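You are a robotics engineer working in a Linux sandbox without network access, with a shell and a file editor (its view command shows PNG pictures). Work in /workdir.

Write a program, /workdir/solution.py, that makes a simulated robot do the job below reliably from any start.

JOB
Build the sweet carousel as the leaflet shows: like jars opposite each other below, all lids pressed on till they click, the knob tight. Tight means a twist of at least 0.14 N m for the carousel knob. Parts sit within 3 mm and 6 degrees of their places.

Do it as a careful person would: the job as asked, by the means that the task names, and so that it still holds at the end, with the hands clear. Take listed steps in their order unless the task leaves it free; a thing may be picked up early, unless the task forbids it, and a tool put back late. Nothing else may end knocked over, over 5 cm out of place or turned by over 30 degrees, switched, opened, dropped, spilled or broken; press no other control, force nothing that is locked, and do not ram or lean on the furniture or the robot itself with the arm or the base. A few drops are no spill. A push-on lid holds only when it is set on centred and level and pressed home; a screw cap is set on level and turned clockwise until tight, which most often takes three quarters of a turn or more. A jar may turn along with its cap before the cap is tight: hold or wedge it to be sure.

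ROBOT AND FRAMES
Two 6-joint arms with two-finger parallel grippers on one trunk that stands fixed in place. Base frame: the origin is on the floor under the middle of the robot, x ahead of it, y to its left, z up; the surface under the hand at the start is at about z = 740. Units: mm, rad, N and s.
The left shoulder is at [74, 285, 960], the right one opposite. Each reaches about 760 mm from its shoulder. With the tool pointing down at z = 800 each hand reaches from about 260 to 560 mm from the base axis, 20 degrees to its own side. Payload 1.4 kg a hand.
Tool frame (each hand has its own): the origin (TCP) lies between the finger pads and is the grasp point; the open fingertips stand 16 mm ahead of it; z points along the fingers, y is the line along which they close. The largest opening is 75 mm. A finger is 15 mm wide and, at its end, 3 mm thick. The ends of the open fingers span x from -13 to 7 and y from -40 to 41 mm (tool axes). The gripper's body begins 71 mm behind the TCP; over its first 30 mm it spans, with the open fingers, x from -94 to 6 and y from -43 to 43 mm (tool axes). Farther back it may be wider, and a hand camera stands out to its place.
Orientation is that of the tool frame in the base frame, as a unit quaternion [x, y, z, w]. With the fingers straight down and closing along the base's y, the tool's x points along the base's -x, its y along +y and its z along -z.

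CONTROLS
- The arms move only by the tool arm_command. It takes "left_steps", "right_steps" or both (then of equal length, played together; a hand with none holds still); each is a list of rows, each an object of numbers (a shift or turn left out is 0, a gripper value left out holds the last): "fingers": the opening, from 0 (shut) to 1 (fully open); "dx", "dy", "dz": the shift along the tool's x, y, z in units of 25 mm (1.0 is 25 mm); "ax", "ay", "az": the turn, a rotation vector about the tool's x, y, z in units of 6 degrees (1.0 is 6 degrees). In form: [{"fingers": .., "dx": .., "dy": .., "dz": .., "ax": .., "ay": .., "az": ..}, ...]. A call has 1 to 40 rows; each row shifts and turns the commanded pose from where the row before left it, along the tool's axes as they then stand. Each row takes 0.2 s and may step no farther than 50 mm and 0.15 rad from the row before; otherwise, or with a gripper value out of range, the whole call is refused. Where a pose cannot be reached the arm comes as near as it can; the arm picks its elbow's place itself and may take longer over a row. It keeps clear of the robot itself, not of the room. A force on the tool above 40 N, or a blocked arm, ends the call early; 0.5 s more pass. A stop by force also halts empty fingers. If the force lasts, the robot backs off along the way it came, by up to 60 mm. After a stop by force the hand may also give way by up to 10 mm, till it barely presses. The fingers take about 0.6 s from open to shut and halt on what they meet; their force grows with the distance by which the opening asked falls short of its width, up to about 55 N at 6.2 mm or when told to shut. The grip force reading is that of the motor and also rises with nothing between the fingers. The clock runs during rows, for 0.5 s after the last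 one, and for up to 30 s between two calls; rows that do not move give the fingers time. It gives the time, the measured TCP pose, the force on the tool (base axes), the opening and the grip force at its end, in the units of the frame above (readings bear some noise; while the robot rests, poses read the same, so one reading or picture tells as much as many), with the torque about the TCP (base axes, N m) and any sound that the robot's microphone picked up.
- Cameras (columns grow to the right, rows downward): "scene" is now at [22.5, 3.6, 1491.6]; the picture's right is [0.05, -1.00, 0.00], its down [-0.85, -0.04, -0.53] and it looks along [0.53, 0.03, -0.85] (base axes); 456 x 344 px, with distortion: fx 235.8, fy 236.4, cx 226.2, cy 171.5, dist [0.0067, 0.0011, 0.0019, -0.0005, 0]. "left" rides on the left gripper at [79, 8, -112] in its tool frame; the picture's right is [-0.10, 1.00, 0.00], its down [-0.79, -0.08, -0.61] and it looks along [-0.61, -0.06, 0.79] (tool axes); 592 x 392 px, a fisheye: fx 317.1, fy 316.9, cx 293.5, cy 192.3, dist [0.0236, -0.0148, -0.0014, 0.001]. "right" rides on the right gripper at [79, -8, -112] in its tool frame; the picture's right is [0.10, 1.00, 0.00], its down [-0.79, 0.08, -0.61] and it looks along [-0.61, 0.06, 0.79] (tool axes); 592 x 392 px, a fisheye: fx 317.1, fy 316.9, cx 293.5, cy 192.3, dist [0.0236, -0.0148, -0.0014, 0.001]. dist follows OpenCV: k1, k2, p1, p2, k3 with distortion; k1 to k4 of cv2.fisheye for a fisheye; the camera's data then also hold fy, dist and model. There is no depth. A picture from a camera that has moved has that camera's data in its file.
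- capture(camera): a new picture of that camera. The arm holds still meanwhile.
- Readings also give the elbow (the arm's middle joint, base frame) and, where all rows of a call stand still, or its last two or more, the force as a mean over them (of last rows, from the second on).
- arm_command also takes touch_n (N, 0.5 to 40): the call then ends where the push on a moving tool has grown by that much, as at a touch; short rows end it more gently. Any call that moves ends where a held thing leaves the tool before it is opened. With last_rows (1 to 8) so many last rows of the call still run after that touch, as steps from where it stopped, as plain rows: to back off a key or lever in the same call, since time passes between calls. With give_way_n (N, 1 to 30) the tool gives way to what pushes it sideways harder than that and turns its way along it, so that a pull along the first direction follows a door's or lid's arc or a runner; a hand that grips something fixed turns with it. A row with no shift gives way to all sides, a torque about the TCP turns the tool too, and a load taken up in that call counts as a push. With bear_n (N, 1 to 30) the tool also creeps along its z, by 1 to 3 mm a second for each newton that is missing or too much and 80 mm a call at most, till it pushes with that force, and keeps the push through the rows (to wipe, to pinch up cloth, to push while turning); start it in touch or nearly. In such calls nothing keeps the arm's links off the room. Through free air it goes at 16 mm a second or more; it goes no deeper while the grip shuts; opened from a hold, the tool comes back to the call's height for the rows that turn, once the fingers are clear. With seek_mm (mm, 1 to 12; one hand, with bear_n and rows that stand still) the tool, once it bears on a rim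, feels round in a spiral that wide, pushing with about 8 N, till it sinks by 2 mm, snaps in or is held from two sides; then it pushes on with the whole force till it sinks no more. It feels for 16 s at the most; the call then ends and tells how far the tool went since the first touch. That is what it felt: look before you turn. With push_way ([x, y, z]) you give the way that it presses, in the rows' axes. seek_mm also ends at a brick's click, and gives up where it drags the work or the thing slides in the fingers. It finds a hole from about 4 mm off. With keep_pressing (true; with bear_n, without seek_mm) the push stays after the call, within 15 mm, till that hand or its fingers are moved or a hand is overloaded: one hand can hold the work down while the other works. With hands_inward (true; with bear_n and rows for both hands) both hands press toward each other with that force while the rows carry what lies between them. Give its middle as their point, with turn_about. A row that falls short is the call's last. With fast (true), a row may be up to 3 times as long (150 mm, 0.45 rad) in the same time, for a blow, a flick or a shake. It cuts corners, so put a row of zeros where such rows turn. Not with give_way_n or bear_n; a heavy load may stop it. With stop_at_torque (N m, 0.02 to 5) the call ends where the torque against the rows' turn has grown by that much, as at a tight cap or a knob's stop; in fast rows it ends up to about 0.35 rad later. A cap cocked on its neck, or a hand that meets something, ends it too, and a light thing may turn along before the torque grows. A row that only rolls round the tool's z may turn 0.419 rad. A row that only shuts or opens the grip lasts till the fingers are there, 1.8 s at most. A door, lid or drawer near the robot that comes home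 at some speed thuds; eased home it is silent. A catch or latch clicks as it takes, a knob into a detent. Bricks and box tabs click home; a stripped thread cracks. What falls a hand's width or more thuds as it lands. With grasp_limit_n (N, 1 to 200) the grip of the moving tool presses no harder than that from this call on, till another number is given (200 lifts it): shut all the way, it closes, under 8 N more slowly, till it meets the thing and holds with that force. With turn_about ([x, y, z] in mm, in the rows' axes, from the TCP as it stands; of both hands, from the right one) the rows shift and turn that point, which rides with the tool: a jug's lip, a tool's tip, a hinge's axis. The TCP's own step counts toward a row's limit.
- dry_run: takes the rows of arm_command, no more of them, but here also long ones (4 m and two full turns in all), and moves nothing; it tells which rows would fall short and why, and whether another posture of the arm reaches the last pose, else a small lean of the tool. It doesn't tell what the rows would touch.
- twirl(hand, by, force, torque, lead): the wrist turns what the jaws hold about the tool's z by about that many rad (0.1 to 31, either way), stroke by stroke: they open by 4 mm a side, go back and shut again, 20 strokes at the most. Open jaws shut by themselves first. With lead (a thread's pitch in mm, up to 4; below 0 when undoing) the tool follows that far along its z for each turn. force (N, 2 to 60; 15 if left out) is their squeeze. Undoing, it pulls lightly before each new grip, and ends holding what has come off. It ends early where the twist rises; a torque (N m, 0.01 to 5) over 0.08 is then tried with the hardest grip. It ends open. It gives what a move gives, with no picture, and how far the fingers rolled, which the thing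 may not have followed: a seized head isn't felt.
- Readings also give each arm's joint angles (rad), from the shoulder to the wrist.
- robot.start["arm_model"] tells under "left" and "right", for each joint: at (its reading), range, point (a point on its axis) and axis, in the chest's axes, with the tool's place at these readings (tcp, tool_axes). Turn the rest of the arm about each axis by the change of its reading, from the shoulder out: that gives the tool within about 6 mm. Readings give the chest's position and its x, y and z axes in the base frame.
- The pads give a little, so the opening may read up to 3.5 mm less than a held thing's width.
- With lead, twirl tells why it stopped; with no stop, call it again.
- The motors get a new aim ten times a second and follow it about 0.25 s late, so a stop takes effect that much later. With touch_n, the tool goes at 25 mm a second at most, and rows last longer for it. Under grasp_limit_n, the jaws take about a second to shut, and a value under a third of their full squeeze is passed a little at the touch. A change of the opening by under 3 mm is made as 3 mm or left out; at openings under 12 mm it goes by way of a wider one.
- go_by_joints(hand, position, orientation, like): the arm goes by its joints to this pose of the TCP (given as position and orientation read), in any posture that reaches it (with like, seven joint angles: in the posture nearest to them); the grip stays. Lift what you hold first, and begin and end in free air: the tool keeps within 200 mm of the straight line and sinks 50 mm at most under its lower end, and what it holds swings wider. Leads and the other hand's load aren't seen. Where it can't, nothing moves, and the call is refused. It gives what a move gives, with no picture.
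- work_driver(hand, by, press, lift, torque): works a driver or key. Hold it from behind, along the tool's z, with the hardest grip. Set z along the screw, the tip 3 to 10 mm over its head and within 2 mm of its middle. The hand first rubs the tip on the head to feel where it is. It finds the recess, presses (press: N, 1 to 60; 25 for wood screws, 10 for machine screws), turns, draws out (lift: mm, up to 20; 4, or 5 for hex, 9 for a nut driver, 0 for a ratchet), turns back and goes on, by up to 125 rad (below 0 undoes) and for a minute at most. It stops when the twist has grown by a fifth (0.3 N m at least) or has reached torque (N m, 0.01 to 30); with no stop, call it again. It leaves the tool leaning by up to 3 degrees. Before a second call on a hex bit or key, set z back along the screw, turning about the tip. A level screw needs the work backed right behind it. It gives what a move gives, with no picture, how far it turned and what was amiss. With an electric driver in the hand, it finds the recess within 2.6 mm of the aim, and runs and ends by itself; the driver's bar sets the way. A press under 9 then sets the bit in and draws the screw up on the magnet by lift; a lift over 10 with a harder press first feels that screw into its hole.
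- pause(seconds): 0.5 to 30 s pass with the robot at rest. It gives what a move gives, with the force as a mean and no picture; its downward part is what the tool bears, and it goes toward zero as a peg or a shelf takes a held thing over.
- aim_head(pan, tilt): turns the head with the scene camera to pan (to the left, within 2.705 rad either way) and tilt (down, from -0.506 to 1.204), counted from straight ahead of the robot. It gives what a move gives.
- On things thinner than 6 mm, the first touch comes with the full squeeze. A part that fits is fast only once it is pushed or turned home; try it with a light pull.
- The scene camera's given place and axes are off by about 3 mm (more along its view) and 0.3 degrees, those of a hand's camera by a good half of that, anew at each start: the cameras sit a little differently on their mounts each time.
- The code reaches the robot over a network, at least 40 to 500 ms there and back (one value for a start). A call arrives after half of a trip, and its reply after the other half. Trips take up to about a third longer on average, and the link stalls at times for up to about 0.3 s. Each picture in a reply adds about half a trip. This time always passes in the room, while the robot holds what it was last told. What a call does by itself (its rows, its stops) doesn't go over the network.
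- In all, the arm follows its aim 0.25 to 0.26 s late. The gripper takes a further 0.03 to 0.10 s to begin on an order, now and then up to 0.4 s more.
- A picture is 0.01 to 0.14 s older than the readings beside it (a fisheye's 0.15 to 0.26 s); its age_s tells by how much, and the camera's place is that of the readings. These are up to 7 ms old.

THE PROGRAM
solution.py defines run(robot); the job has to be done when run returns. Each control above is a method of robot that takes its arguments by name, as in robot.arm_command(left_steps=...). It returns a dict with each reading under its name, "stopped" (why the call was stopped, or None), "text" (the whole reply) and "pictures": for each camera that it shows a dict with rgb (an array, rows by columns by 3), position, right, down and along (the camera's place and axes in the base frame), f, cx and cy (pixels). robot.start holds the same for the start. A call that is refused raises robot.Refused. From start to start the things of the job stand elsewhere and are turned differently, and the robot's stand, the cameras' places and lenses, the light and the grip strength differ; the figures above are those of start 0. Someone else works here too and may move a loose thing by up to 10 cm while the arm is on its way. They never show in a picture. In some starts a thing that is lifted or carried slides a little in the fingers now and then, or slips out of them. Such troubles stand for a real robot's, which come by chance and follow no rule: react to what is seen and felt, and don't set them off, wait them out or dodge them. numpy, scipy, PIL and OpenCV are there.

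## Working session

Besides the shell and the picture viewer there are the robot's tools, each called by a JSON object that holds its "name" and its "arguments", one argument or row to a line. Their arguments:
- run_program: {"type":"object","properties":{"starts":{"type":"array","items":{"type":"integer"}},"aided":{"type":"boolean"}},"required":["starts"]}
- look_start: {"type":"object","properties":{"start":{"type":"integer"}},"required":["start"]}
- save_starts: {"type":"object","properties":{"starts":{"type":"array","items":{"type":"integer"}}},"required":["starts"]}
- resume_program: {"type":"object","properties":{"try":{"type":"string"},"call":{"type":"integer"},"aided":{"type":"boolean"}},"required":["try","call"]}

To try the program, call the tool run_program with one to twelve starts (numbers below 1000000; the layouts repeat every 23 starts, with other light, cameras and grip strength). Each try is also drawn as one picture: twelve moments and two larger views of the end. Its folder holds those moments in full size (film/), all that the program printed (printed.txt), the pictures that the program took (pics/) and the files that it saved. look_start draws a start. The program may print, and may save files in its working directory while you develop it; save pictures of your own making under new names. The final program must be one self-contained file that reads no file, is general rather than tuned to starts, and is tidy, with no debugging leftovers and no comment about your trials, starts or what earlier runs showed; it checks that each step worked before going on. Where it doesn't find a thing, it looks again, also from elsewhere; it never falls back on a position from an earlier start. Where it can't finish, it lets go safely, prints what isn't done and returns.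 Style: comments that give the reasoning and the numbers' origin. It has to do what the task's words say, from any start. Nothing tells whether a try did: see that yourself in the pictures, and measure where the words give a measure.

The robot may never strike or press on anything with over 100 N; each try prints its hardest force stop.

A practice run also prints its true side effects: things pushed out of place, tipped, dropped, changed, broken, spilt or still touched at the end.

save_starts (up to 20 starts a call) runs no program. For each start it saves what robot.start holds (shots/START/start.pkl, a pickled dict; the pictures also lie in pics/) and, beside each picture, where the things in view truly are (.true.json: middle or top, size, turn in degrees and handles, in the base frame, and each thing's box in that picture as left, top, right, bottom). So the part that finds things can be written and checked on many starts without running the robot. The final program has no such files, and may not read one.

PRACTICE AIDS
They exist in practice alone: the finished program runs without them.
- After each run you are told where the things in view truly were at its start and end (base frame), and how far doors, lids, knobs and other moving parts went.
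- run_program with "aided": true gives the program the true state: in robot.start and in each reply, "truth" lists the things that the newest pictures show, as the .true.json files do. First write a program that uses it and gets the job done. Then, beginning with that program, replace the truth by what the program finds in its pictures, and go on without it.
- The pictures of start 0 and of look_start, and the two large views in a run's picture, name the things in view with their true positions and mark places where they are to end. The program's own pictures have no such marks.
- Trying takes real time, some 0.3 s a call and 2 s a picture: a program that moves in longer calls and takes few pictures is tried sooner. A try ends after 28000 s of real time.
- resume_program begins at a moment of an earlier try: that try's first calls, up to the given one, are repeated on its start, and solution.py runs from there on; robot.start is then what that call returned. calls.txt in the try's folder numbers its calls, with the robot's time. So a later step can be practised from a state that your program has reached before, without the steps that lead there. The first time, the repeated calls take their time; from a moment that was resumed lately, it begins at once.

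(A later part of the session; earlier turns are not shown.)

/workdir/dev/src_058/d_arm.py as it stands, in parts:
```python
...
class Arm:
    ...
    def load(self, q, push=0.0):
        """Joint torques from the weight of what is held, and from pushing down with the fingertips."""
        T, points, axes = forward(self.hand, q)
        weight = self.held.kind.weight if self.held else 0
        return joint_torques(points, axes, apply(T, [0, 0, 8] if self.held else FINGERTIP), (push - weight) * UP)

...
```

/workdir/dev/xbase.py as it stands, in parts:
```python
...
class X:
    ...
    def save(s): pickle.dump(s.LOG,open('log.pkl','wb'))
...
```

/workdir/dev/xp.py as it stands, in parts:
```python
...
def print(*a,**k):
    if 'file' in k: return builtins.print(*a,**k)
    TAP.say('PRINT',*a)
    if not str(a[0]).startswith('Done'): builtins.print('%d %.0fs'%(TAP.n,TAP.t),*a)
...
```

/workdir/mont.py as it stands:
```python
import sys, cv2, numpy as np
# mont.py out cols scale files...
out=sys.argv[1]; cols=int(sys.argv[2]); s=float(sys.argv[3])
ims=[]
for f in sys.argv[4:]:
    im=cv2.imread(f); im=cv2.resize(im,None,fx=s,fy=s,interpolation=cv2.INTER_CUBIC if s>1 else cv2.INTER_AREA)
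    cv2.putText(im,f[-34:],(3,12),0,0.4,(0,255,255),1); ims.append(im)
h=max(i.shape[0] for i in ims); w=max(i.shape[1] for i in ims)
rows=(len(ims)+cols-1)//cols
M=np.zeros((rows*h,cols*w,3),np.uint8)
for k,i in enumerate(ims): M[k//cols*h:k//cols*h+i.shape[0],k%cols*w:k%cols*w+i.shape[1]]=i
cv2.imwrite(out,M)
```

View /workdir/runs/059_start1009/film.png

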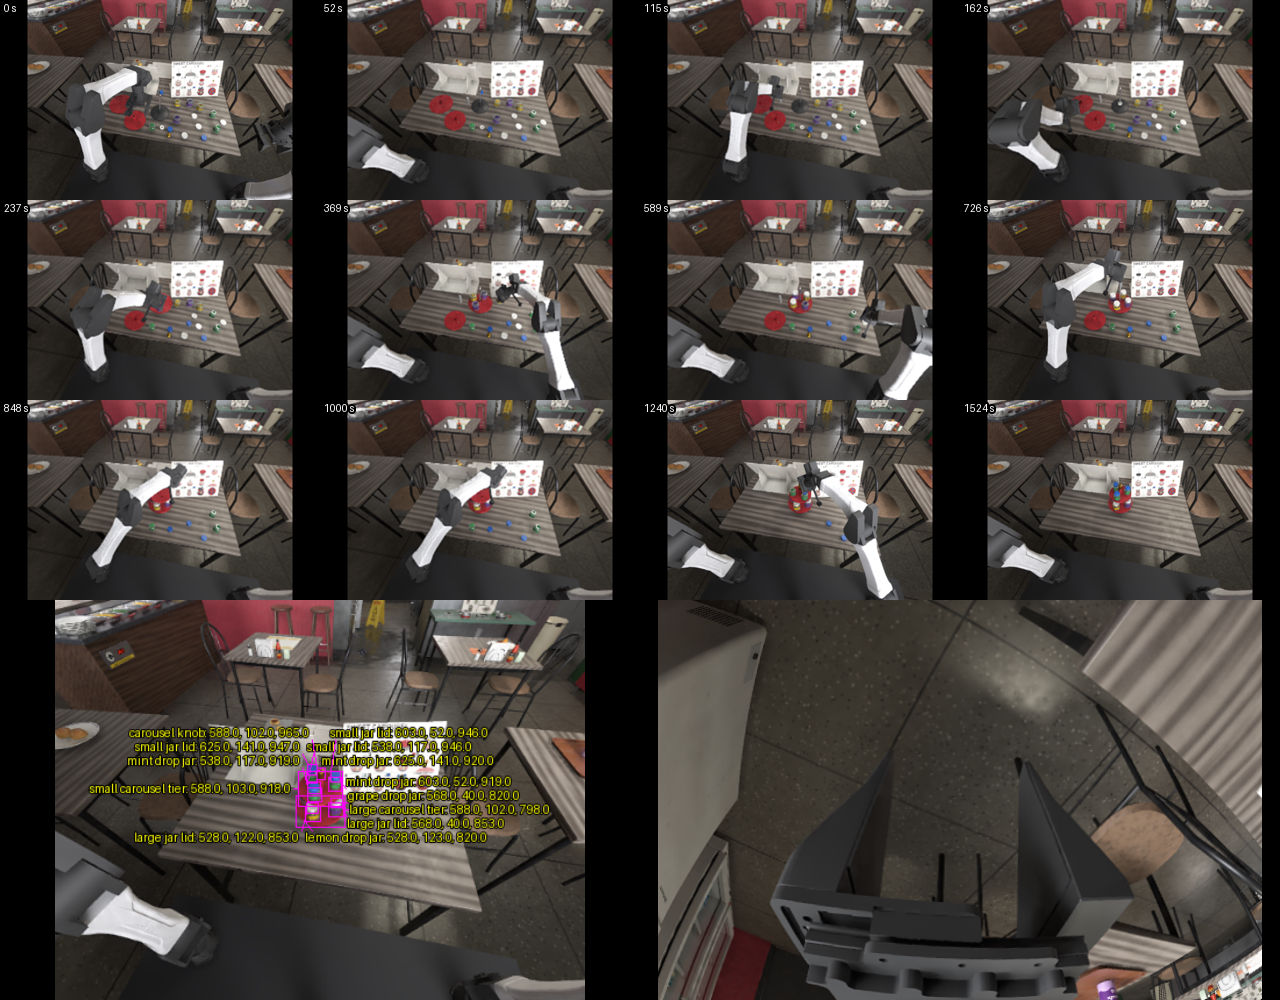

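```bash
cd /workdir && python - <<'E'
from PIL import Image
import glob
fs=sorted(glob.glob('runs/059_start1009/film/*.png'))[:4]
ims=[Image.open(f) for f in fs]
print(ims[0].size)
W,H=ims[0].size
out=Image.new('RGB',(1280,800))
for i,im in enumerate(ims):
    c=im.crop((int(W*.25),int(H*.28),int(W*.75),int(H*.7))).resize((640,400),Image.LANCZOS)
    out.paste(c,((i%2)*640,(i//2)*400))
out.save('v/a.png')
E
python mont.py v/b.png 3 0.7 runs/059_start1009/pics/0{08,10,23,26,33,41,43,49,57}_left.png
```

```text
(640, 400)
```

View /workdir/v/a.png

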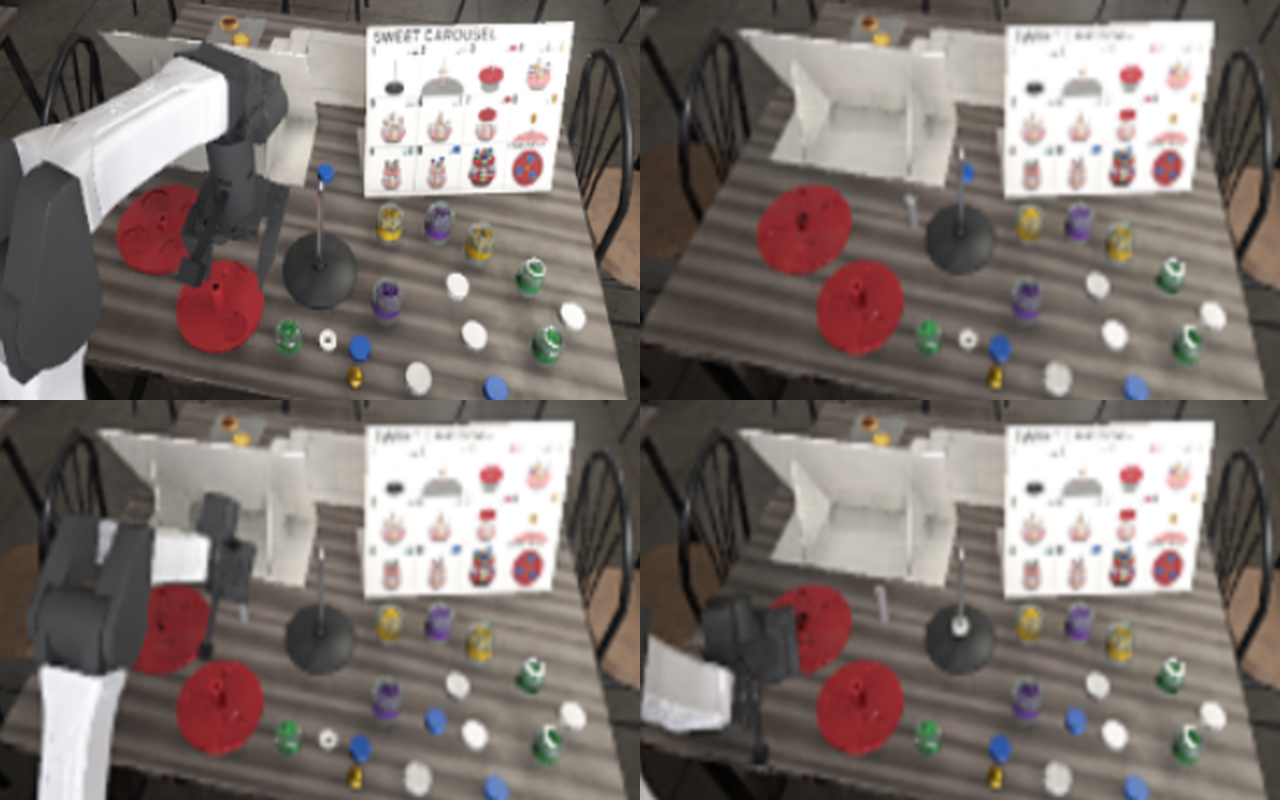

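View /workdir/v/b.png

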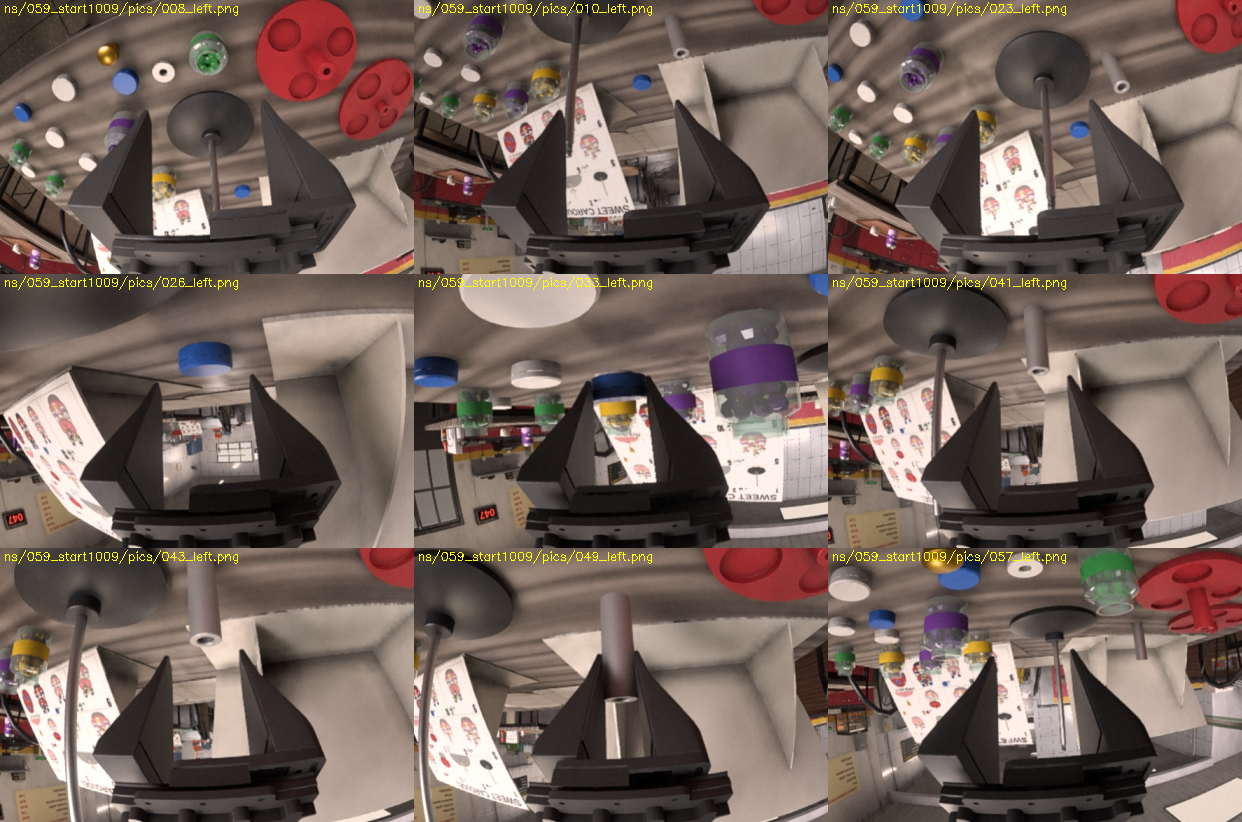

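```bash
cd /workdir && python - <<'E'
import json,numpy as np
for n in ('000','008','010','023'):
    d=json.load(open(f'runs/059_start1009/pics/{n}_left.json'))
    p=np.array(d['position']);r=np.array(d['right']);dn=np.array(d['down']);al=np.array(d['along'])
    # camera axes in tool frame
    C=np.array([[-0.10,1.0,0.0],[-0.79,-0.08,-0.61],[-0.61,-0.06,0.79]])
    R=np.array([r,dn,al]).T@C
    tcp=p-R@np.array([79,8,-112])
    print(n,'cam',p.round(),'tcp',tcp.round(),'z',R[:,2].round(2))
E
ls runs/059_start1009/pics | grep scene.png | head -5
python mont.py v/a.png 3 1.0 runs/059_start1009/pics/0{04,05,18}_scene.png
```

```text
000 cam [ 269.  192. 1078.] tcp [349. 183. 967.] z [ 0.01 -0.01 -1.  ]
008 cam [ 265.  136. 1028.] tcp [358. 110. 931.] z [ 0.16 -0.04 -0.99]
010 cam [ 361.  201. 1021.] tcp [481. 155. 973.] z [ 0.53 -0.18 -0.83]
023 cam [ 389.  171. 1036.] tcp [486. 123. 952.] z [ 0.26 -0.12 -0.96]
000_scene.png
004_scene.png
005_scene.png
018_scene.png
066_scene.png
```

```bash
cd /workdir && python - <<'E'
from PIL import Image, ImageDraw
import glob
out=Image.new('RGB',(1600,1200))
for i,k in enumerate(range(1000,1012)):
    f=sorted(glob.glob(f'runs/059_start{k}/film/*.png'))[-1]
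    im=Image.open(f).convert('RGB');W,H=im.size
    c=im.crop((int(W*.25),int(H*.12),int(W*.75),int(H*.92))).resize((400,400),Image.LANCZOS)
    ImageDraw.Draw(c).text((4,4),str(k),fill=(255,255,0))
    out.paste(c,((i%4)*400,(i//4)*400))
out.save('v/b.png')
E
```

```text
(no output)
```

View /workdir/v/b.png

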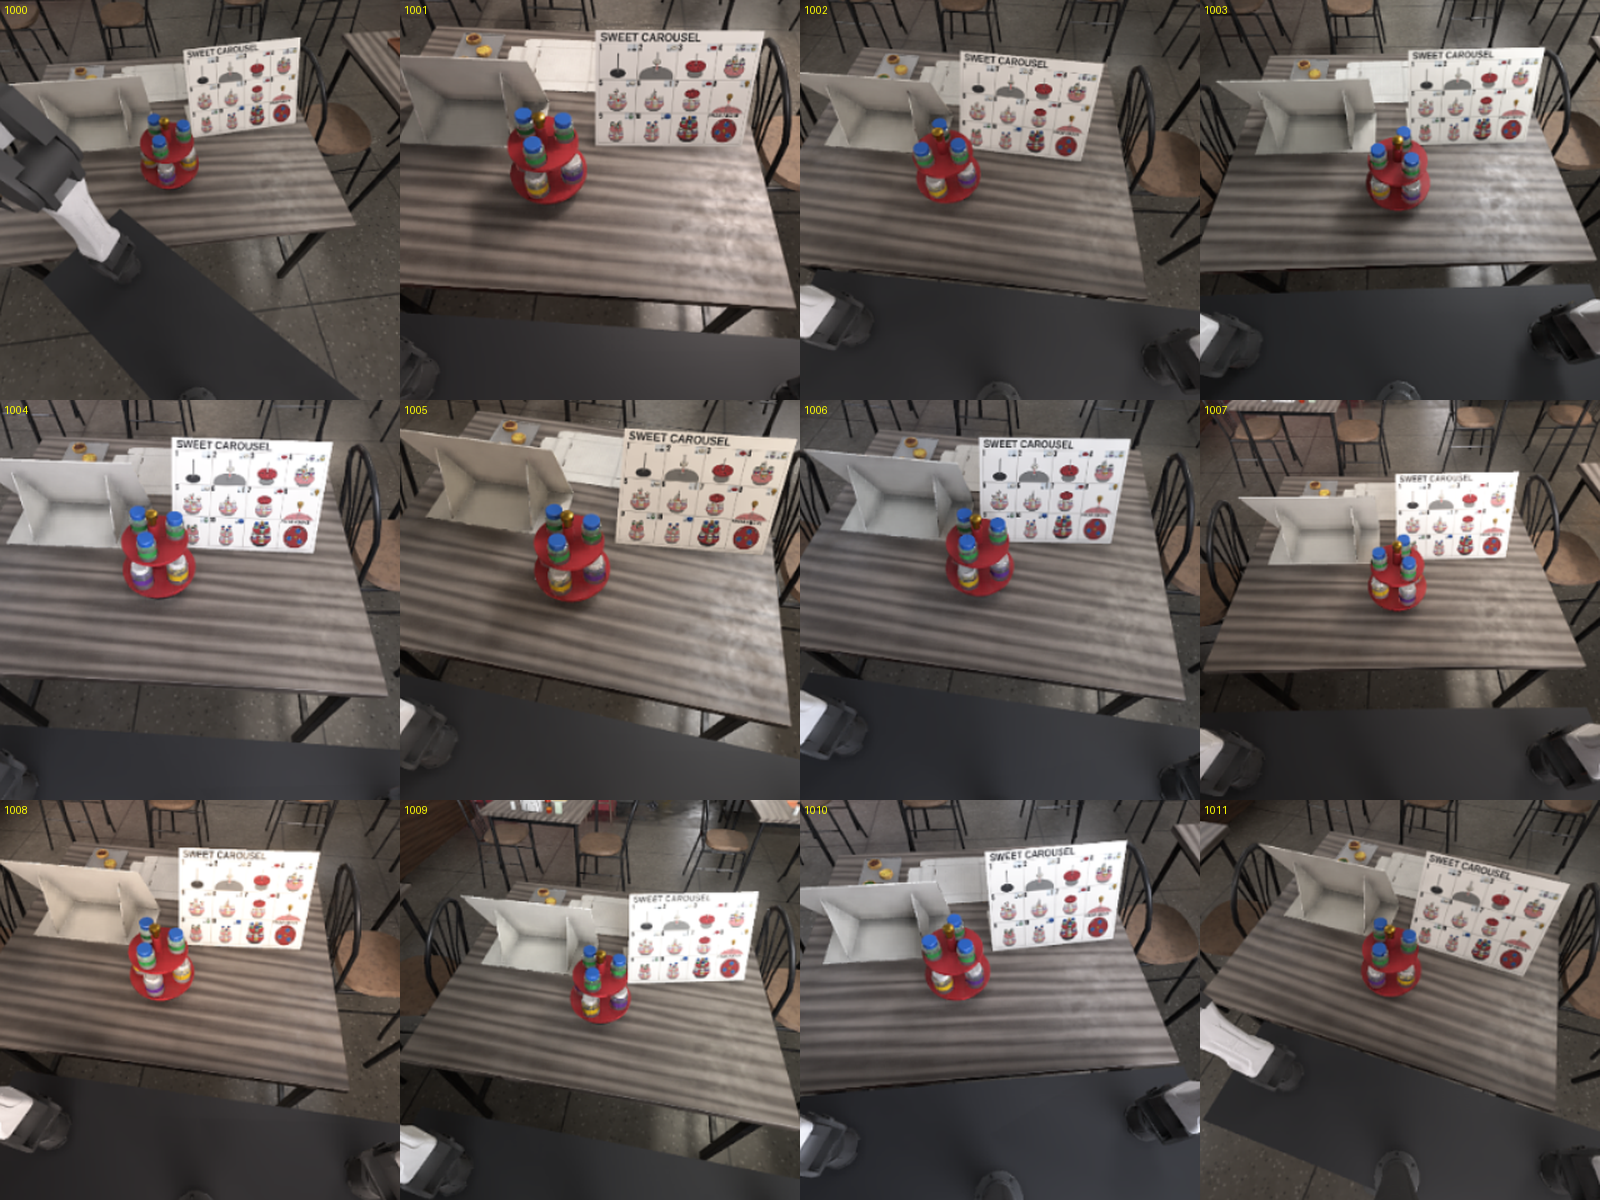

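{"name": "run_program", "arguments": {
  "starts": [1012,1013,1014,1015,1016,1017,1018,1019,1020,1021,1022,1023]
}}

```text
start 1012: the program ran to its end; ended at 1526 s after 592 calls; force stops 0; side effects: none; picture: runs/060_start1012/film.png
truly, at the start (base frame, mm): carousel foot middle [530.0, -7.0, 850.0], turned -87.0 degrees; nylon washer middle [340.0, 21.0, 744.0], turned 62.0 degrees; large carousel tier middle [510.0, 402.0, 755.0], turned -21.0 degrees; lemon drop jar middle [576.0, 141.0, 774.0], turned -69.0 degrees; grape drop jar middle [609.0, -131.0, 774.0], turned -95.0 degrees; lemon drop jar middle [499.0, -400.0, 774.0], turned -90.0 degrees; grape drop jar middle [559.0, -501.0, 774.0], turned 8.0 degrees; small carousel tier middle [363.0, 173.0, 770.0], turned -90.0 degrees; mint drop jar middle [589.0, -389.0, 768.0], turned -18.0 degrees; mint drop jar middle [530.0, -186.0, 768.0], turned 95.0 degrees; mint drop jar middle [350.0, -338.0, 768.0], turned 18.0 degrees; spindle sleeve middle [310.0, -91.0, 777.0], turned 125.0 degrees; large jar lid middle [397.0, -143.0, 747.0], turned -179.0 degrees; large jar lid middle [512.0, -280.0, 747.0], turned -71.0 degrees; large jar lid middle [425.0, -243.0, 747.0], turned 22.0 degrees; large jar lid middle [354.0, -422.0, 747.0], turned 66.0 degrees
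truly, at the end (base frame, mm): carousel foot middle [530.0, -7.0, 850.0], turned -87.0 degrees; large carousel tier middle [531.0, -7.0, 798.0], turned -99.0 degrees; lemon drop jar middle [495.0, 45.0, 820.0], turned -67.0 degrees; grape drop jar middle [582.0, 29.0, 820.0], turned 156.0 degrees; lemon drop jar middle [567.0, -58.0, 820.0], turned 76.0 degrees; grape drop jar middle [478.0, -43.0, 820.0], turned 101.0 degrees; small carousel tier middle [531.0, -7.0, 918.0], turned -98.0 degrees; mint drop jar middle [490.0, -40.0, 919.0], turned 89.0 degrees; mint drop jar middle [525.0, 45.0, 919.0], turned 153.0 degrees; mint drop jar middle [580.0, -27.0, 919.0], turned -115.0 degrees; spindle sleeve middle [531.0, -7.0, 850.0], turned 66.0 degrees; large jar lid middle [582.0, 29.0, 854.0], turned -175.0 degrees; large jar lid middle [495.0, 44.0, 853.0], turned -6.0 degrees; large jar lid middle [478.0, -43.0, 853.0], turned 42.0 degrees; small jar lid middle [525.0, 45.0, 947.0], turned 112.0 degrees; small jar lid middle [580.0, -27.0, 947.0], turned -165.0 degrees
Done: the washer.
Done: the large tier.
Done: the large jars.
Done: the white lids.
Done: the sleeve.
Done: the small tier.
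Done: the knob.
Done: the mint jars.
Done: the blue lids.

start 1013: the program ran to its end; ended at 1599 s after 596 calls; force stops 0; side effects: none; picture: runs/060_start1013/film.png
truly, at the start (base frame, mm): carousel foot middle [455.0, 7.0, 850.0], turned -95.0 degrees; nylon washer middle [295.0, -109.0, 744.0], turned -68.0 degrees; large carousel tier middle [393.0, 415.0, 755.0], turned 43.0 degrees; lemon drop jar middle [468.0, -126.0, 774.0], turned -102.0 degrees; grape drop jar middle [508.0, -234.0, 774.0], turned -65.0 degrees; lemon drop jar middle [474.0, -326.0, 774.0], turned -92.0 degrees; grape drop jar middle [503.0, -420.0, 774.0], turned -88.0 degrees; small carousel tier middle [260.0, 171.0, 770.0], turned -89.0 degrees; mint drop jar middle [359.0, -117.0, 768.0], turned 169.0 degrees; mint drop jar middle [332.0, -476.0, 768.0], turned -106.0 degrees; mint drop jar middle [395.0, -242.0, 768.0], turned -63.0 degrees; spindle sleeve middle [437.0, 209.0, 777.0], turned -53.0 degrees; large jar lid middle [293.0, -211.0, 747.0], turned -4.0 degrees; large jar lid middle [277.0, 17.0, 747.0], turned 21.0 degrees; large jar lid middle [386.0, -349.0, 747.0], turned 34.0 degrees; large jar lid middle [225.0, -294.0, 747.0], turned -180.0 degrees
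truly, at the end (base frame, mm): large carousel tier middle [456.0, 7.0, 798.0], turned -4.0 degrees; lemon drop jar middle [505.0, 49.0, 820.0], turned 58.0 degrees; grape drop jar middle [415.0, 55.0, 820.0], turned -91.0 degrees; lemon drop jar middle [407.0, -35.0, 820.0], turned -55.0 degrees; small carousel tier middle [455.0, 7.0, 918.0], turned 60.0 degrees; mint drop jar middle [507.0, 22.0, 919.0], turned 9.0 degrees; mint drop jar middle [419.0, 46.0, 919.0], turned -72.0 degrees; mint drop jar middle [443.0, -43.0, 919.0], turned 83.0 degrees; large jar lid middle [415.0, 55.0, 854.0], turned -73.0 degrees; large jar lid middle [407.0, -35.0, 853.0], turned 142.0 degrees; small jar lid middle [443.0, -43.0, 946.0], turned 169.0 degrees; small jar lid middle [507.0, 22.0, 946.0], turned 75.0 degrees; small jar lid middle [419.0, 46.0, 947.0], turned -118.0 degrees; carousel knob middle [455.0, 7.0, 965.0], turned -3.0 degrees
Done: the washer.
Done: the large tier.
Trying again, as the right arm was stopped: stopped in row 7 (right hand): the held thing left the tool; the commanded pose is now the measured one.
Done: the large jars.
Done: the white lids.
Trying again, as the left arm was stopped: stopped in row 6 (left hand): the held thing left the tool; the commanded pose is now the measured one.
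Done: the sleeve.
Done: the small tier.
Done: the knob.
Done: the mint jars.
Done: the blue lids.

start 1014: the program ran to its end; ended at 1444 s after 609 calls; force stops 0; side effects: none; picture: runs/060_start1014/film.png
truly, at the start (base frame, mm): carousel foot middle [398.0, 98.0, 850.0], turned -91.0 degrees; nylon washer middle [515.0, 207.0, 744.0], turned 112.0 degrees; large carousel tier middle [390.0, 435.0, 755.0], turned -87.0 degrees; lemon drop jar middle [507.0, -40.0, 774.0], turned -126.0 degrees; grape drop jar middle [448.0, -137.0, 774.0], turned -86.0 degrees; lemon drop jar middle [333.0, -33.0, 774.0], turned 157.0 degrees; grape drop jar middle [469.0, -364.0, 774.0], turned -11.0 degrees; small carousel tier middle [275.0, 268.0, 770.0], turned -90.0 degrees; mint drop jar middle [300.0, -362.0, 768.0], turned 17.0 degrees; mint drop jar middle [353.0, -131.0, 768.0], turned -177.0 degrees; mint drop jar middle [424.0, -250.0, 768.0], turned 121.0 degrees; spindle sleeve middle [426.0, 240.0, 777.0], turned -176.0 degrees; large jar lid middle [271.0, 92.0, 747.0], turned -35.0 degrees; large jar lid middle [251.0, -234.0, 747.0], turned -151.0 degrees; large jar lid middle [506.0, -275.0, 747.0], turned 57.0 degrees; large jar lid middle [332.0, -236.0, 747.0], turned -129.0 degrees
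truly, at the end (base frame, mm): carousel foot middle [398.0, 98.0, 850.0], turned -91.0 degrees; large carousel tier middle [399.0, 98.0, 798.0], turned -170.0 degrees; lemon drop jar middle [347.0, 135.0, 820.0], turned -76.0 degrees; grape drop jar middle [361.0, 47.0, 820.0], turned -19.0 degrees; lemon drop jar middle [452.0, 61.0, 820.0], turned -72.0 degrees; grape drop jar middle [435.0, 150.0, 821.0], turned -85.0 degrees; small carousel tier middle [398.0, 99.0, 918.0], turned 40.0 degrees; mint drop jar middle [377.0, 147.0, 919.0], turned 63.0 degrees; mint drop jar middle [370.0, 55.0, 919.0], turned -47.0 degrees; mint drop jar middle [451.0, 95.0, 919.0], turned -23.0 degrees; spindle sleeve middle [399.0, 98.0, 850.0], turned 118.0 degrees; large jar lid middle [361.0, 47.0, 853.0], turned 140.0 degrees; large jar lid middle [435.0, 150.0, 854.0], turned -31.0 degrees; large jar lid middle [347.0, 135.0, 853.0], turned -154.0 degrees; small jar lid middle [377.0, 147.0, 947.0], turned -7.0 degrees; small jar lid middle [370.0, 55.0, 946.0], turned 147.0 degrees
Done: the washer.
Done: the large tier.
Done: the large jars.
Done: the white lids.
Done: the sleeve.
Done: the small tier.
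Once more, as the knob catches on its way down.
Done: the knob.
Done: the mint jars.
Done: the blue lids.

start 1015: the program ran to its end; ended at 1552 s after 592 calls; force stops 0; side effects: none; picture: runs/060_start1015/film.png
truly, at the start (base frame, mm): carousel foot middle [510.0, 93.0, 850.0], turned -88.0 degrees; nylon washer middle [306.0, 11.0, 744.0], turned -45.0 degrees; large carousel tier middle [418.0, 506.0, 755.0], turned 83.0 degrees; lemon drop jar middle [503.0, -133.0, 774.0], turned 49.0 degrees; grape drop jar middle [595.0, -141.0, 774.0], turned -25.0 degrees; lemon drop jar middle [598.0, -240.0, 774.0], turned -69.0 degrees; grape drop jar middle [486.0, -358.0, 774.0], turned -95.0 degrees; small carousel tier middle [400.0, 280.0, 770.0], turned -84.0 degrees; mint drop jar middle [539.0, -48.0, 768.0], turned -94.0 degrees; mint drop jar middle [410.0, -219.0, 768.0], turned -158.0 degrees; mint drop jar middle [501.0, -255.0, 768.0], turned -138.0 degrees; spindle sleeve middle [676.0, 73.0, 777.0], turned -28.0 degrees; large jar lid middle [377.0, 126.0, 747.0], turned 54.0 degrees; large jar lid middle [404.0, -136.0, 747.0], turned 153.0 degrees; large jar lid middle [360.0, -302.0, 747.0], turned -67.0 degrees; large jar lid middle [309.0, -140.0, 747.0], turned 62.0 degrees
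truly, at the end (base frame, mm): large carousel tier middle [510.0, 92.0, 798.0], turned 75.0 degrees; lemon drop jar middle [479.0, 147.0, 820.0], turned 81.0 degrees; grape drop jar middle [456.0, 59.0, 820.0], turned 41.0 degrees; small carousel tier middle [510.0, 91.0, 918.0], turned -33.0 degrees; mint drop jar middle [549.0, 126.0, 919.0], turned 125.0 degrees; mint drop jar middle [461.0, 109.0, 919.0], turned -45.0 degrees; mint drop jar middle [522.0, 39.0, 919.0], turned 22.0 degrees; large jar lid middle [479.0, 147.0, 853.0], turned -107.0 degrees; large jar lid middle [456.0, 59.0, 853.0], turned 54.0 degrees; small jar lid middle [522.0, 39.0, 946.0], turned 30.0 degrees; small jar lid middle [461.0, 109.0, 946.0], turned 67.0 degrees; small jar lid middle [549.0, 126.0, 946.0], turned -82.0 degrees; carousel knob middle [510.0, 92.0, 965.0], turned 173.0 degrees
Done: the washer.
Done: the large tier.
Done: the large jars.
Done: the white lids.
Done: the sleeve.
Done: the small tier.
Done: the knob.
Done: the mint jars.
Done: the blue lids.

start 1016: the program ran to its end; ended at 1508 s after 606 calls; force stops 0; side effects: none; picture: runs/060_start1016/film.png
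truly, at the start (base frame, mm): carousel foot middle [493.0, 33.0, 850.0], turned -83.0 degrees; nylon washer middle [296.0, 106.0, 744.0], turned -81.0 degrees; large carousel tier middle [383.0, 448.0, 755.0], turned 173.0 degrees; lemon drop jar middle [466.0, -118.0, 774.0], turned -90.0 degrees; grape drop jar middle [626.0, 32.0, 774.0], turned 99.0 degrees; lemon drop jar middle [375.0, -158.0, 774.0], turned 129.0 degrees; grape drop jar middle [538.0, -306.0, 774.0], turned -62.0 degrees; small carousel tier middle [336.0, 226.0, 770.0], turned -91.0 degrees; mint drop jar middle [543.0, -141.0, 768.0], turned -23.0 degrees; mint drop jar middle [460.0, -209.0, 768.0], turned -101.0 degrees; mint drop jar middle [418.0, -433.0, 768.0], turned -130.0 degrees; spindle sleeve middle [486.0, 182.0, 777.0], turned -131.0 degrees; large jar lid middle [239.0, -146.0, 747.0], turned 161.0 degrees; large jar lid middle [276.0, -234.0, 747.0], turned -167.0 degrees; large jar lid middle [500.0, -407.0, 747.0], turned -166.0 degrees; large jar lid middle [277.0, -308.0, 747.0], turned 44.0 degrees
truly, at the end (base frame, mm): carousel foot middle [493.0, 33.0, 850.0], turned -84.0 degrees; large carousel tier middle [494.0, 33.0, 798.0], turned 162.0 degrees; lemon drop jar middle [551.0, 62.0, 821.0], turned 73.0 degrees; grape drop jar middle [465.0, 91.0, 821.0], turned 107.0 degrees; lemon drop jar middle [438.0, 4.0, 820.0], turned -164.0 degrees; grape drop jar middle [523.0, -23.0, 820.0], turned 4.0 degrees; small carousel tier middle [494.0, 34.0, 918.0], turned 26.0 degrees; mint drop jar middle [544.0, 18.0, 919.0], turned -180.0 degrees; mint drop jar middle [455.0, -2.0, 919.0], turned 21.0 degrees; mint drop jar middle [484.0, 84.0, 920.0], turned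 -118.0 degrees; spindle sleeve middle [493.0, 34.0, 850.0], turned -146.0 degrees; large jar lid middle [464.0, 91.0, 854.0], turned -81.0 degrees; large jar lid middle [551.0, 62.0, 854.0], turned 48.0 degrees; large jar lid middle [438.0, 4.0, 853.0], turned 17.0 degrees; small jar lid middle [544.0, 17.0, 947.0], turned 114.0 degrees; small jar lid middle [484.0, 84.0, 947.0], turned -116.0 degrees
Done: the washer.
Done: the large tier.
Done: the large jars.
Trying again, as the hand stopped short of the white lid.
Done: the white lids.
Done: the sleeve.
Done: the small tier.
Done: the knob.
Trying again, as the left arm was stopped: stopped in row 6 (left hand): the held thing left the tool; the commanded pose is now the measured one.
Done: the mint jars.
Done: the blue lids.

start 1017: the program ran to its end; ended at 777 s after 301 calls; force stops 0; side effects: none; picture: runs/060_start1017/film.png
truly, at the start (base frame, mm): carousel foot middle [577.0, 131.0, 850.0], turned -85.0 degrees; nylon washer middle [541.0, 268.0, 744.0], turned -108.0 degrees; large carousel tier middle [500.0, 548.0, 755.0], turned -11.0 degrees; lemon drop jar middle [760.0, 120.0, 774.0], turned 173.0 degrees; grape drop jar middle [651.0, -133.0, 774.0], turned -84.0 degrees; lemon drop jar middle [508.0, -308.0, 774.0], turned -53.0 degrees; grape drop jar middle [648.0, -284.0, 774.0], turned -95.0 degrees; small carousel tier middle [415.0, 325.0, 770.0], turned -88.0 degrees; mint drop jar middle [567.0, -2.0, 768.0], turned -101.0 degrees; mint drop jar middle [407.0, -258.0, 768.0], turned -152.0 degrees; mint drop jar middle [526.0, -198.0, 768.0], turned -174.0 degrees; spindle sleeve middle [610.0, -70.0, 777.0], turned -144.0 degrees; large jar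 lid middle [429.0, -133.0, 747.0], turned 130.0 degrees; large jar lid middle [331.0, -61.0, 747.0], turned -70.0 degrees; large jar lid middle [328.0, 25.0, 747.0], turned -174.0 degrees; large jar lid middle [404.0, 35.0, 747.0], turned -12.0 degrees
truly, at the end (base frame, mm): carousel foot middle [577.0, 131.0, 850.0], turned -85.0 degrees; large carousel tier middle [577.0, 131.0, 798.0], turned -54.0 degrees; lemon drop jar middle [760.0, 120.0, 774.0], turned 173.0 degrees; grape drop jar middle [651.0, -133.0, 774.0], turned -84.0 degrees; lemon drop jar middle [508.0, -308.0, 774.0], turned -53.0 degrees; grape drop jar middle [648.0, -284.0, 774.0], turned -95.0 degrees; small carousel tier middle [415.0, 325.0, 770.0], turned -88.0 degrees; mint drop jar middle [567.0, -2.0, 768.0], turned -101.0 degrees; mint drop jar middle [407.0, -258.0, 768.0], turned -152.0 degrees; mint drop jar middle [526.0, -198.0, 768.0], turned -174.0 degrees; spindle sleeve middle [610.0, -70.0, 777.0], turned -144.0 degrees; large jar lid middle [429.0, -133.0, 747.0], turned 130.0 degrees; large jar lid middle [331.0, -61.0, 747.0], turned -70.0 degrees; large jar lid middle [328.0, 25.0, 747.0], turned -174.0 degrees; large jar lid middle [404.0, 35.0, 747.0], turned -12.0 degrees; small jar lid middle [383.0, 202.0, 747.0], turned 12.0 degrees
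Starting although it can't find the lemon jar.
Done: the washer.
Done: the large tier.
Trying again, as can't find the lemon jar.
Trying again, as can't find the lemon jar.
Trying again, as can't find the lemon jar.
Trying again, as can't find the lemon jar.
Trying again, as can't find the lemon jar.
Giving up, as can't find the lemon jar. Not done: the large jars, the white lids, the sleeve, the small tier, the knob, the mint jars, the blue lids.

start 1018: the program ran to its end; ended at 1480 s after 640 calls; force stops 0; side effects: none; picture: runs/060_start1018/film.png
truly, at the start (base frame, mm): carousel foot middle [609.0, 93.0, 850.0], turned -88.0 degrees; nylon washer middle [633.0, 321.0, 744.0], turned -161.0 degrees; large carousel tier middle [513.0, 498.0, 755.0], turned 109.0 degrees; lemon drop jar middle [604.0, -44.0, 774.0], turned -155.0 degrees; grape drop jar middle [641.0, -141.0, 774.0], turned -102.0 degrees; lemon drop jar middle [655.0, -241.0, 774.0], turned -78.0 degrees; grape drop jar middle [662.0, -351.0, 774.0], turned -50.0 degrees; small carousel tier middle [416.0, 274.0, 770.0], turned -91.0 degrees; mint drop jar middle [555.0, -296.0, 768.0], turned -21.0 degrees; mint drop jar middle [530.0, -137.0, 768.0], turned -85.0 degrees; mint drop jar middle [546.0, -204.0, 768.0], turned -89.0 degrees; spindle sleeve middle [456.0, 27.0, 777.0], turned -36.0 degrees; large jar lid middle [426.0, 99.0, 747.0], turned -74.0 degrees; large jar lid middle [499.0, -60.0, 747.0], turned 110.0 degrees; large jar lid middle [408.0, -304.0, 747.0], turned 142.0 degrees; large jar lid middle [552.0, -407.0, 747.0], turned 128.0 degrees
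truly, at the end (base frame, mm): large carousel tier middle [610.0, 93.0, 798.0], turned 14.0 degrees; grape drop jar middle [642.0, 147.0, 820.0], turned 123.0 degrees; lemon drop jar middle [554.0, 125.0, 820.0], turned -136.0 degrees; grape drop jar middle [578.0, 38.0, 820.0], turned -90.0 degrees; small carousel tier middle [609.0, 92.0, 918.0], turned -163.0 degrees; mint drop jar middle [563.0, 117.0, 919.0], turned -10.0 degrees; mint drop jar middle [655.0, 119.0, 919.0], turned -159.0 degrees; mint drop jar middle [611.0, 40.0, 920.0], turned 6.0 degrees; large jar lid middle [577.0, 38.0, 854.0], turned -179.0 degrees; large jar lid middle [554.0, 125.0, 853.0], turned 77.0 degrees; small jar lid middle [563.0, 117.0, 947.0], turned 21.0 degrees; small jar lid middle [611.0, 40.0, 947.0], turned 51.0 degrees; small jar lid middle [655.0, 119.0, 947.0], turned 177.0 degrees; carousel knob middle [609.0, 93.0, 965.0], turned -139.0 degrees
Done: the washer.
Done: the large tier.
Done: the large jars.
Done: the white lids.
Done: the sleeve.
Done: the small tier.
Done: the knob.
Done: the mint jars.
Done: the blue lids.

start 1019: the program ran to its end; ended at 1426 s after 617 calls; force stops 0; side effects: none; picture: runs/060_start1019/film.png
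truly, at the start (base frame, mm): carousel foot middle [502.0, 162.0, 850.0], turned -85.0 degrees; nylon washer middle [292.0, 140.0, 744.0], turned 88.0 degrees; large carousel tier middle [418.0, 495.0, 755.0], turned -73.0 degrees; lemon drop jar middle [443.0, 22.0, 774.0], turned -167.0 degrees; grape drop jar middle [458.0, -82.0, 774.0], turned -166.0 degrees; lemon drop jar middle [567.0, -154.0, 774.0], turned -99.0 degrees; grape drop jar middle [533.0, -253.0, 774.0], turned 93.0 degrees; small carousel tier middle [312.0, 290.0, 770.0], turned -87.0 degrees; mint drop jar middle [555.0, 300.0, 768.0], turned -49.0 degrees; mint drop jar middle [264.0, -71.0, 768.0], turned -167.0 degrees; mint drop jar middle [390.0, -197.0, 768.0], turned 68.0 degrees; spindle sleeve middle [373.0, 105.0, 777.0], turned -180.0 degrees; large jar lid middle [538.0, 9.0, 747.0], turned 89.0 degrees; large jar lid middle [531.0, -341.0, 747.0], turned -101.0 degrees; large jar lid middle [342.0, -66.0, 747.0], turned 21.0 degrees; large jar lid middle [249.0, -173.0, 747.0], turned -145.0 degrees
truly, at the end (base frame, mm): large carousel tier middle [503.0, 162.0, 798.0], turned -150.0 degrees; lemon drop jar middle [442.0, 179.0, 820.0], turned -149.0 degrees; grape drop jar middle [520.0, 223.0, 820.0], turned -143.0 degrees; grape drop jar middle [485.0, 102.0, 820.0], turned 172.0 degrees; small carousel tier middle [503.0, 162.0, 918.0], turned -27.0 degrees; mint drop jar middle [452.0, 173.0, 919.0], turned 32.0 degrees; mint drop jar middle [538.0, 201.0, 919.0], turned 55.0 degrees; mint drop jar middle [520.0, 112.0, 919.0], turned -147.0 degrees; large jar lid middle [485.0, 102.0, 853.0], turned 160.0 degrees; large jar lid middle [442.0, 179.0, 853.0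], turned -158.0 degrees; large jar lid middle [520.0, 223.0, 853.0], turned 54.0 degrees; small jar lid middle [538.0, 201.0, 947.0], turned 153.0 degrees; small jar lid middle [520.0, 112.0, 947.0], turned 123.0 degrees; small jar lid middle [452.0, 173.0, 946.0], turned -138.0 degrees; carousel knob middle [502.0, 162.0, 965.0], turned -17.0 degrees
Done: the washer.
Done: the large tier.
Done: the large jars.
Done: the white lids.
Done: the sleeve.
Done: the small tier.
Done: the knob.
Done: the mint jars.
Done: the blue lids.

start 1020: the program ran to its end; ended at 1396 s after 582 calls; force stops 0; side effects: none; picture: runs/060_start1020/film.png
truly, at the start (base frame, mm): carousel foot middle [496.0, 92.0, 850.0], turned -90.0 degrees; nylon washer middle [365.0, 24.0, 744.0], turned -129.0 degrees; large carousel tier middle [458.0, 442.0, 755.0], turned -82.0 degrees; lemon drop jar middle [539.0, -41.0, 774.0], turned -97.0 degrees; grape drop jar middle [564.0, -152.0, 774.0], turned -105.0 degrees; lemon drop jar middle [527.0, -241.0, 774.0], turned 127.0 degrees; grape drop jar middle [532.0, -368.0, 774.0], turned 166.0 degrees; small carousel tier middle [325.0, 268.0, 770.0], turned -90.0 degrees; mint drop jar middle [450.0, -56.0, 768.0], turned 123.0 degrees; mint drop jar middle [446.0, -187.0, 768.0], turned -17.0 degrees; mint drop jar middle [348.0, -80.0, 768.0], turned 172.0 degrees; spindle sleeve middle [464.0, 210.0, 777.0], turned 120.0 degrees; large jar lid middle [246.0, -127.0, 747.0], turned -180.0 degrees; large jar lid middle [251.0, 127.0, 747.0], turned -34.0 degrees; large jar lid middle [235.0, -35.0, 747.0], turned -80.0 degrees; large jar lid middle [442.0, -278.0, 747.0], turned -101.0 degrees
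truly, at the end (base frame, mm): carousel foot middle [496.0, 92.0, 850.0], turned -90.0 degrees; large carousel tier middle [496.0, 92.0, 798.0], turned -155.0 degrees; lemon drop jar middle [518.0, 151.0, 821.0], turned 103.0 degrees; grape drop jar middle [556.0, 70.0, 820.0], turned 63.0 degrees; lemon drop jar middle [474.0, 32.0, 820.0], turned -142.0 degrees; grape drop jar middle [436.0, 115.0, 820.0], turned -168.0 degrees; small carousel tier middle [496.0, 92.0, 918.0], turned 32.0 degrees; mint drop jar middle [482.0, 143.0, 919.0], turned 69.0 degrees; mint drop jar middle [548.0, 81.0, 920.0], turned -173.0 degrees; mint drop jar middle [461.0, 54.0, 919.0], turned -58.0 degrees; spindle sleeve middle [496.0, 92.0, 850.0], turned 141.0 degrees; large jar lid middle [518.0, 151.0, 854.0], turned 60.0 degrees; large jar lid middle [474.0, 31.0, 853.0], turned 122.0 degrees; large jar lid middle [436.0, 115.0, 853.0], turned 71.0 degrees; small jar lid middle [548.0, 81.0, 947.0], turned -49.0 degrees; small jar lid middle [482.0, 143.0, 947.0], turned -75.0 degrees
Done: the washer.
Done: the large tier.
Done: the large jars.
Done: the white lids.
Done: the sleeve.
Done: the small tier.
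Done: the knob.
Done: the mint jars.
Done: the blue lids.

start 1021: the program ran to its end; ended at 1480 s after 654 calls; force stops 0; side effects: none; picture: runs/060_start1021/film.png
truly, at the start (base frame, mm): carousel foot middle [553.0, 153.0, 850.0], turned -89.0 degrees; nylon washer middle [547.0, 353.0, 744.0], turned -149.0 degrees; large carousel tier middle [414.0, 558.0, 755.0], turned -88.0 degrees; lemon drop jar middle [593.0, 0.0, 774.0], turned -111.0 degrees; grape drop jar middle [604.0, -90.0, 774.0], turned -83.0 degrees; lemon drop jar middle [523.0, -102.0, 774.0], turned 1.0 degrees; grape drop jar middle [489.0, -341.0, 774.0], turned -4.0 degrees; small carousel tier middle [420.0, 348.0, 770.0], turned -92.0 degrees; mint drop jar middle [423.0, 25.0, 768.0], turned 37.0 degrees; mint drop jar middle [357.0, 137.0, 768.0], turned 81.0 degrees; mint drop jar middle [538.0, -240.0, 768.0], turned 36.0 degrees; spindle sleeve middle [321.0, 27.0, 777.0], turned -162.0 degrees; large jar lid middle [373.0, -216.0, 747.0], turned 98.0 degrees; large jar lid middle [313.0, -307.0, 747.0], turned -35.0 degrees; large jar lid middle [366.0, -71.0, 747.0], turned 124.0 degrees; large jar lid middle [399.0, -283.0, 747.0], turned -91.0 degrees
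truly, at the end (base frame, mm): large carousel tier middle [554.0, 152.0, 798.0], turned 121.0 degrees; lemon drop jar middle [569.0, 214.0, 820.0], turned -164.0 degrees; lemon drop jar middle [539.0, 91.0, 820.0], turned 117.0 degrees; grape drop jar middle [492.0, 168.0, 820.0], turned -18.0 degrees; small carousel tier middle [554.0, 153.0, 918.0], turned -26.0 degrees; mint drop jar middle [572.0, 104.0, 919.0], turned -153.0 degrees; mint drop jar middle [502.0, 165.0, 919.0], turned 168.0 degrees; mint drop jar middle [589.0, 192.0, 919.0], turned -43.0 degrees; large jar lid middle [492.0, 168.0, 853.0], turned -131.0 degrees; large jar lid middle [569.0, 213.0, 854.0], turned -75.0 degrees; large jar lid middle [539.0, 91.0, 853.0], turned -111.0 degrees; small jar lid middle [502.0, 165.0, 946.0], turned 110.0 degrees; small jar lid middle [572.0, 104.0, 946.0], turned -43.0 degrees; small jar lid middle [589.0, 192.0, 947.0], turned -119.0 degrees; carousel knob middle [553.0, 153.0, 965.0], turned -9.0 degrees
Done: the washer.
Done: the large tier.
Once more, as the lemon jar catches on its way down.
Once more, as the lemon jar catches on its way down.
Trying again, as the lemon jar catches on its way down.
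Done: the large jars.
Done: the white lids.
Done: the sleeve.
Done: the small tier.
Done: the knob.
Done: the mint jars.
Done: the blue lids.

start 1022: the program ran to its end; ended at 1351 s after 583 calls; force stops 0; side effects: none; picture: runs/060_start1022/film.png
truly, at the start (base frame, mm): carousel foot middle [470.0, 50.0, 850.0], turned -90.0 degrees; nylon washer middle [315.0, 95.0, 744.0], turned 76.0 degrees; large carousel tier middle [422.0, 396.0, 755.0], turned -73.0 degrees; lemon drop jar middle [555.0, -83.0, 774.0], turned -97.0 degrees; grape drop jar middle [424.0, -413.0, 774.0], turned -140.0 degrees; lemon drop jar middle [493.0, -260.0, 774.0], turned 6.0 degrees; grape drop jar middle [455.0, -76.0, 774.0], turned -101.0 degrees; small carousel tier middle [325.0, 218.0, 770.0], turned -90.0 degrees; mint drop jar middle [431.0, -168.0, 768.0], turned 91.0 degrees; mint drop jar middle [672.0, 60.0, 768.0], turned 70.0 degrees; mint drop jar middle [563.0, -388.0, 768.0], turned -35.0 degrees; spindle sleeve middle [301.0, -12.0, 777.0], turned -123.0 degrees; large jar lid middle [222.0, 29.0, 747.0], turned 54.0 degrees; large jar lid middle [252.0, -234.0, 747.0], turned -116.0 degrees; large jar lid middle [376.0, -324.0, 747.0], turned -178.0 degrees; large jar lid middle [282.0, -120.0, 747.0], turned -10.0 degrees
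truly, at the end (base frame, mm): carousel foot middle [475.0, 52.0, 850.0], turned -93.0 degrees; large carousel tier middle [475.0, 52.0, 798.0], turned -84.0 degrees; lemon drop jar middle [515.0, 101.0, 821.0], turned 96.0 degrees; grape drop jar middle [526.0, 12.0, 820.0], turned 20.0 degrees; lemon drop jar middle [436.0, 1.0, 820.0], turned 15.0 degrees; grape drop jar middle [425.0, 92.0, 820.0], turned -148.0 degrees; small carousel tier middle [475.0, 52.0, 918.0], turned -85.0 degrees; mint drop jar middle [458.0, 101.0, 919.0], turned 96.0 degrees; mint drop jar middle [528.0, 45.0, 919.0], turned -58.0 degrees; mint drop jar middle [443.0, 11.0, 919.0], turned 11.0 degrees; spindle sleeve middle [475.0, 52.0, 850.0], turned -135.0 degrees; large jar lid middle [436.0, 1.0, 853.0], turned -167.0 degrees; large jar lid middle [425.0, 92.0, 854.0], turned 45.0 degrees; large jar lid middle [515.0, 101.0, 854.0], turned 49.0 degrees; small jar lid middle [458.0, 101.0, 947.0], turned -23.0 degrees; small jar lid middle [527.0, 44.0, 948.0], turned -85.0 degrees
Done: the washer.
Done: the large tier.
Done: the large jars.
Done: the white lids.
Done: the sleeve.
Done: the small tier.
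Done: the knob.
Done: the mint jars.
Done: the blue lids.

start 1023: the program ran to its end; ended at 1520 s after 601 calls; force stops 0; side effects: none; picture: runs/060_start1023/film.png
truly, at the start (base frame, mm): carousel foot middle [403.0, 474.0, 850.0], turned -45.0 degrees; nylon washer middle [353.0, 241.0, 744.0], turned -66.0 degrees; large carousel tier middle [101.0, 752.0, 755.0], turned 21.0 degrees; lemon drop jar middle [598.0, 423.0, 774.0], turned -129.0 degrees; grape drop jar middle [498.0, 304.0, 774.0], turned -113.0 degrees; lemon drop jar middle [655.0, 314.0, 774.0], turned -39.0 degrees; grape drop jar middle [661.0, 114.0, 774.0], turned -109.0 degrees; small carousel tier middle [190.0, 510.0, 770.0], turned -41.0 degrees; mint drop jar middle [506.0, 561.0, 768.0], turned -130.0 degrees; mint drop jar middle [741.0, 266.0, 768.0], turned -125.0 degrees; mint drop jar middle [573.0, 345.0, 768.0], turned -54.0 degrees; spindle sleeve middle [520.0, 438.0, 777.0], turned 39.0 degrees; large jar lid middle [403.0, 206.0, 747.0], turned -131.0 degrees; large jar lid middle [293.0, 398.0, 747.0], turned -146.0 degrees; large jar lid middle [587.0, 230.0, 747.0], turned 21.0 degrees; large jar lid middle [449.0, 119.0, 747.0], turned -14.0 degrees
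truly, at the end (base frame, mm): large carousel tier middle [404.0, 474.0, 798.0], turned 171.0 degrees; lemon drop jar middle [441.0, 423.0, 820.0], turned -29.0 degrees; lemon drop jar middle [367.0, 525.0, 820.0], turned -48.0 degrees; grape drop jar middle [351.0, 435.0, 820.0], turned -1.0 degrees; small carousel tier middle [404.0, 473.0, 918.0], turned -142.0 degrees; mint drop jar middle [436.0, 515.0, 919.0], turned 41.0 degrees; mint drop jar middle [425.0, 426.0, 919.0], turned -122.0 degrees; mint drop jar middle [352.0, 481.0, 919.0], turned -100.0 degrees; large jar lid middle [351.0, 435.0, 853.0], turned 7.0 degrees; large jar lid middle [367.0, 525.0, 853.0], turned -174.0 degrees; large jar lid middle [441.0, 423.0, 854.0], turned 165.0 degrees; small jar lid middle [436.0, 515.0, 947.0], turned -22.0 degrees; small jar lid middle [351.0, 481.0, 946.0], turned -83.0 degrees; small jar lid middle [425.0, 426.0, 947.0], turned 23.0 degrees; carousel knob middle [403.0, 474.0, 965.0], turned -157.0 degrees
Done: the washer.
Done: the large tier.
Done: the large jars.
Done: the white lids.
Done: the sleeve.
Done: the small tier.
Done: the knob.
Done: the mint jars.
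Done: the blue lids.
```

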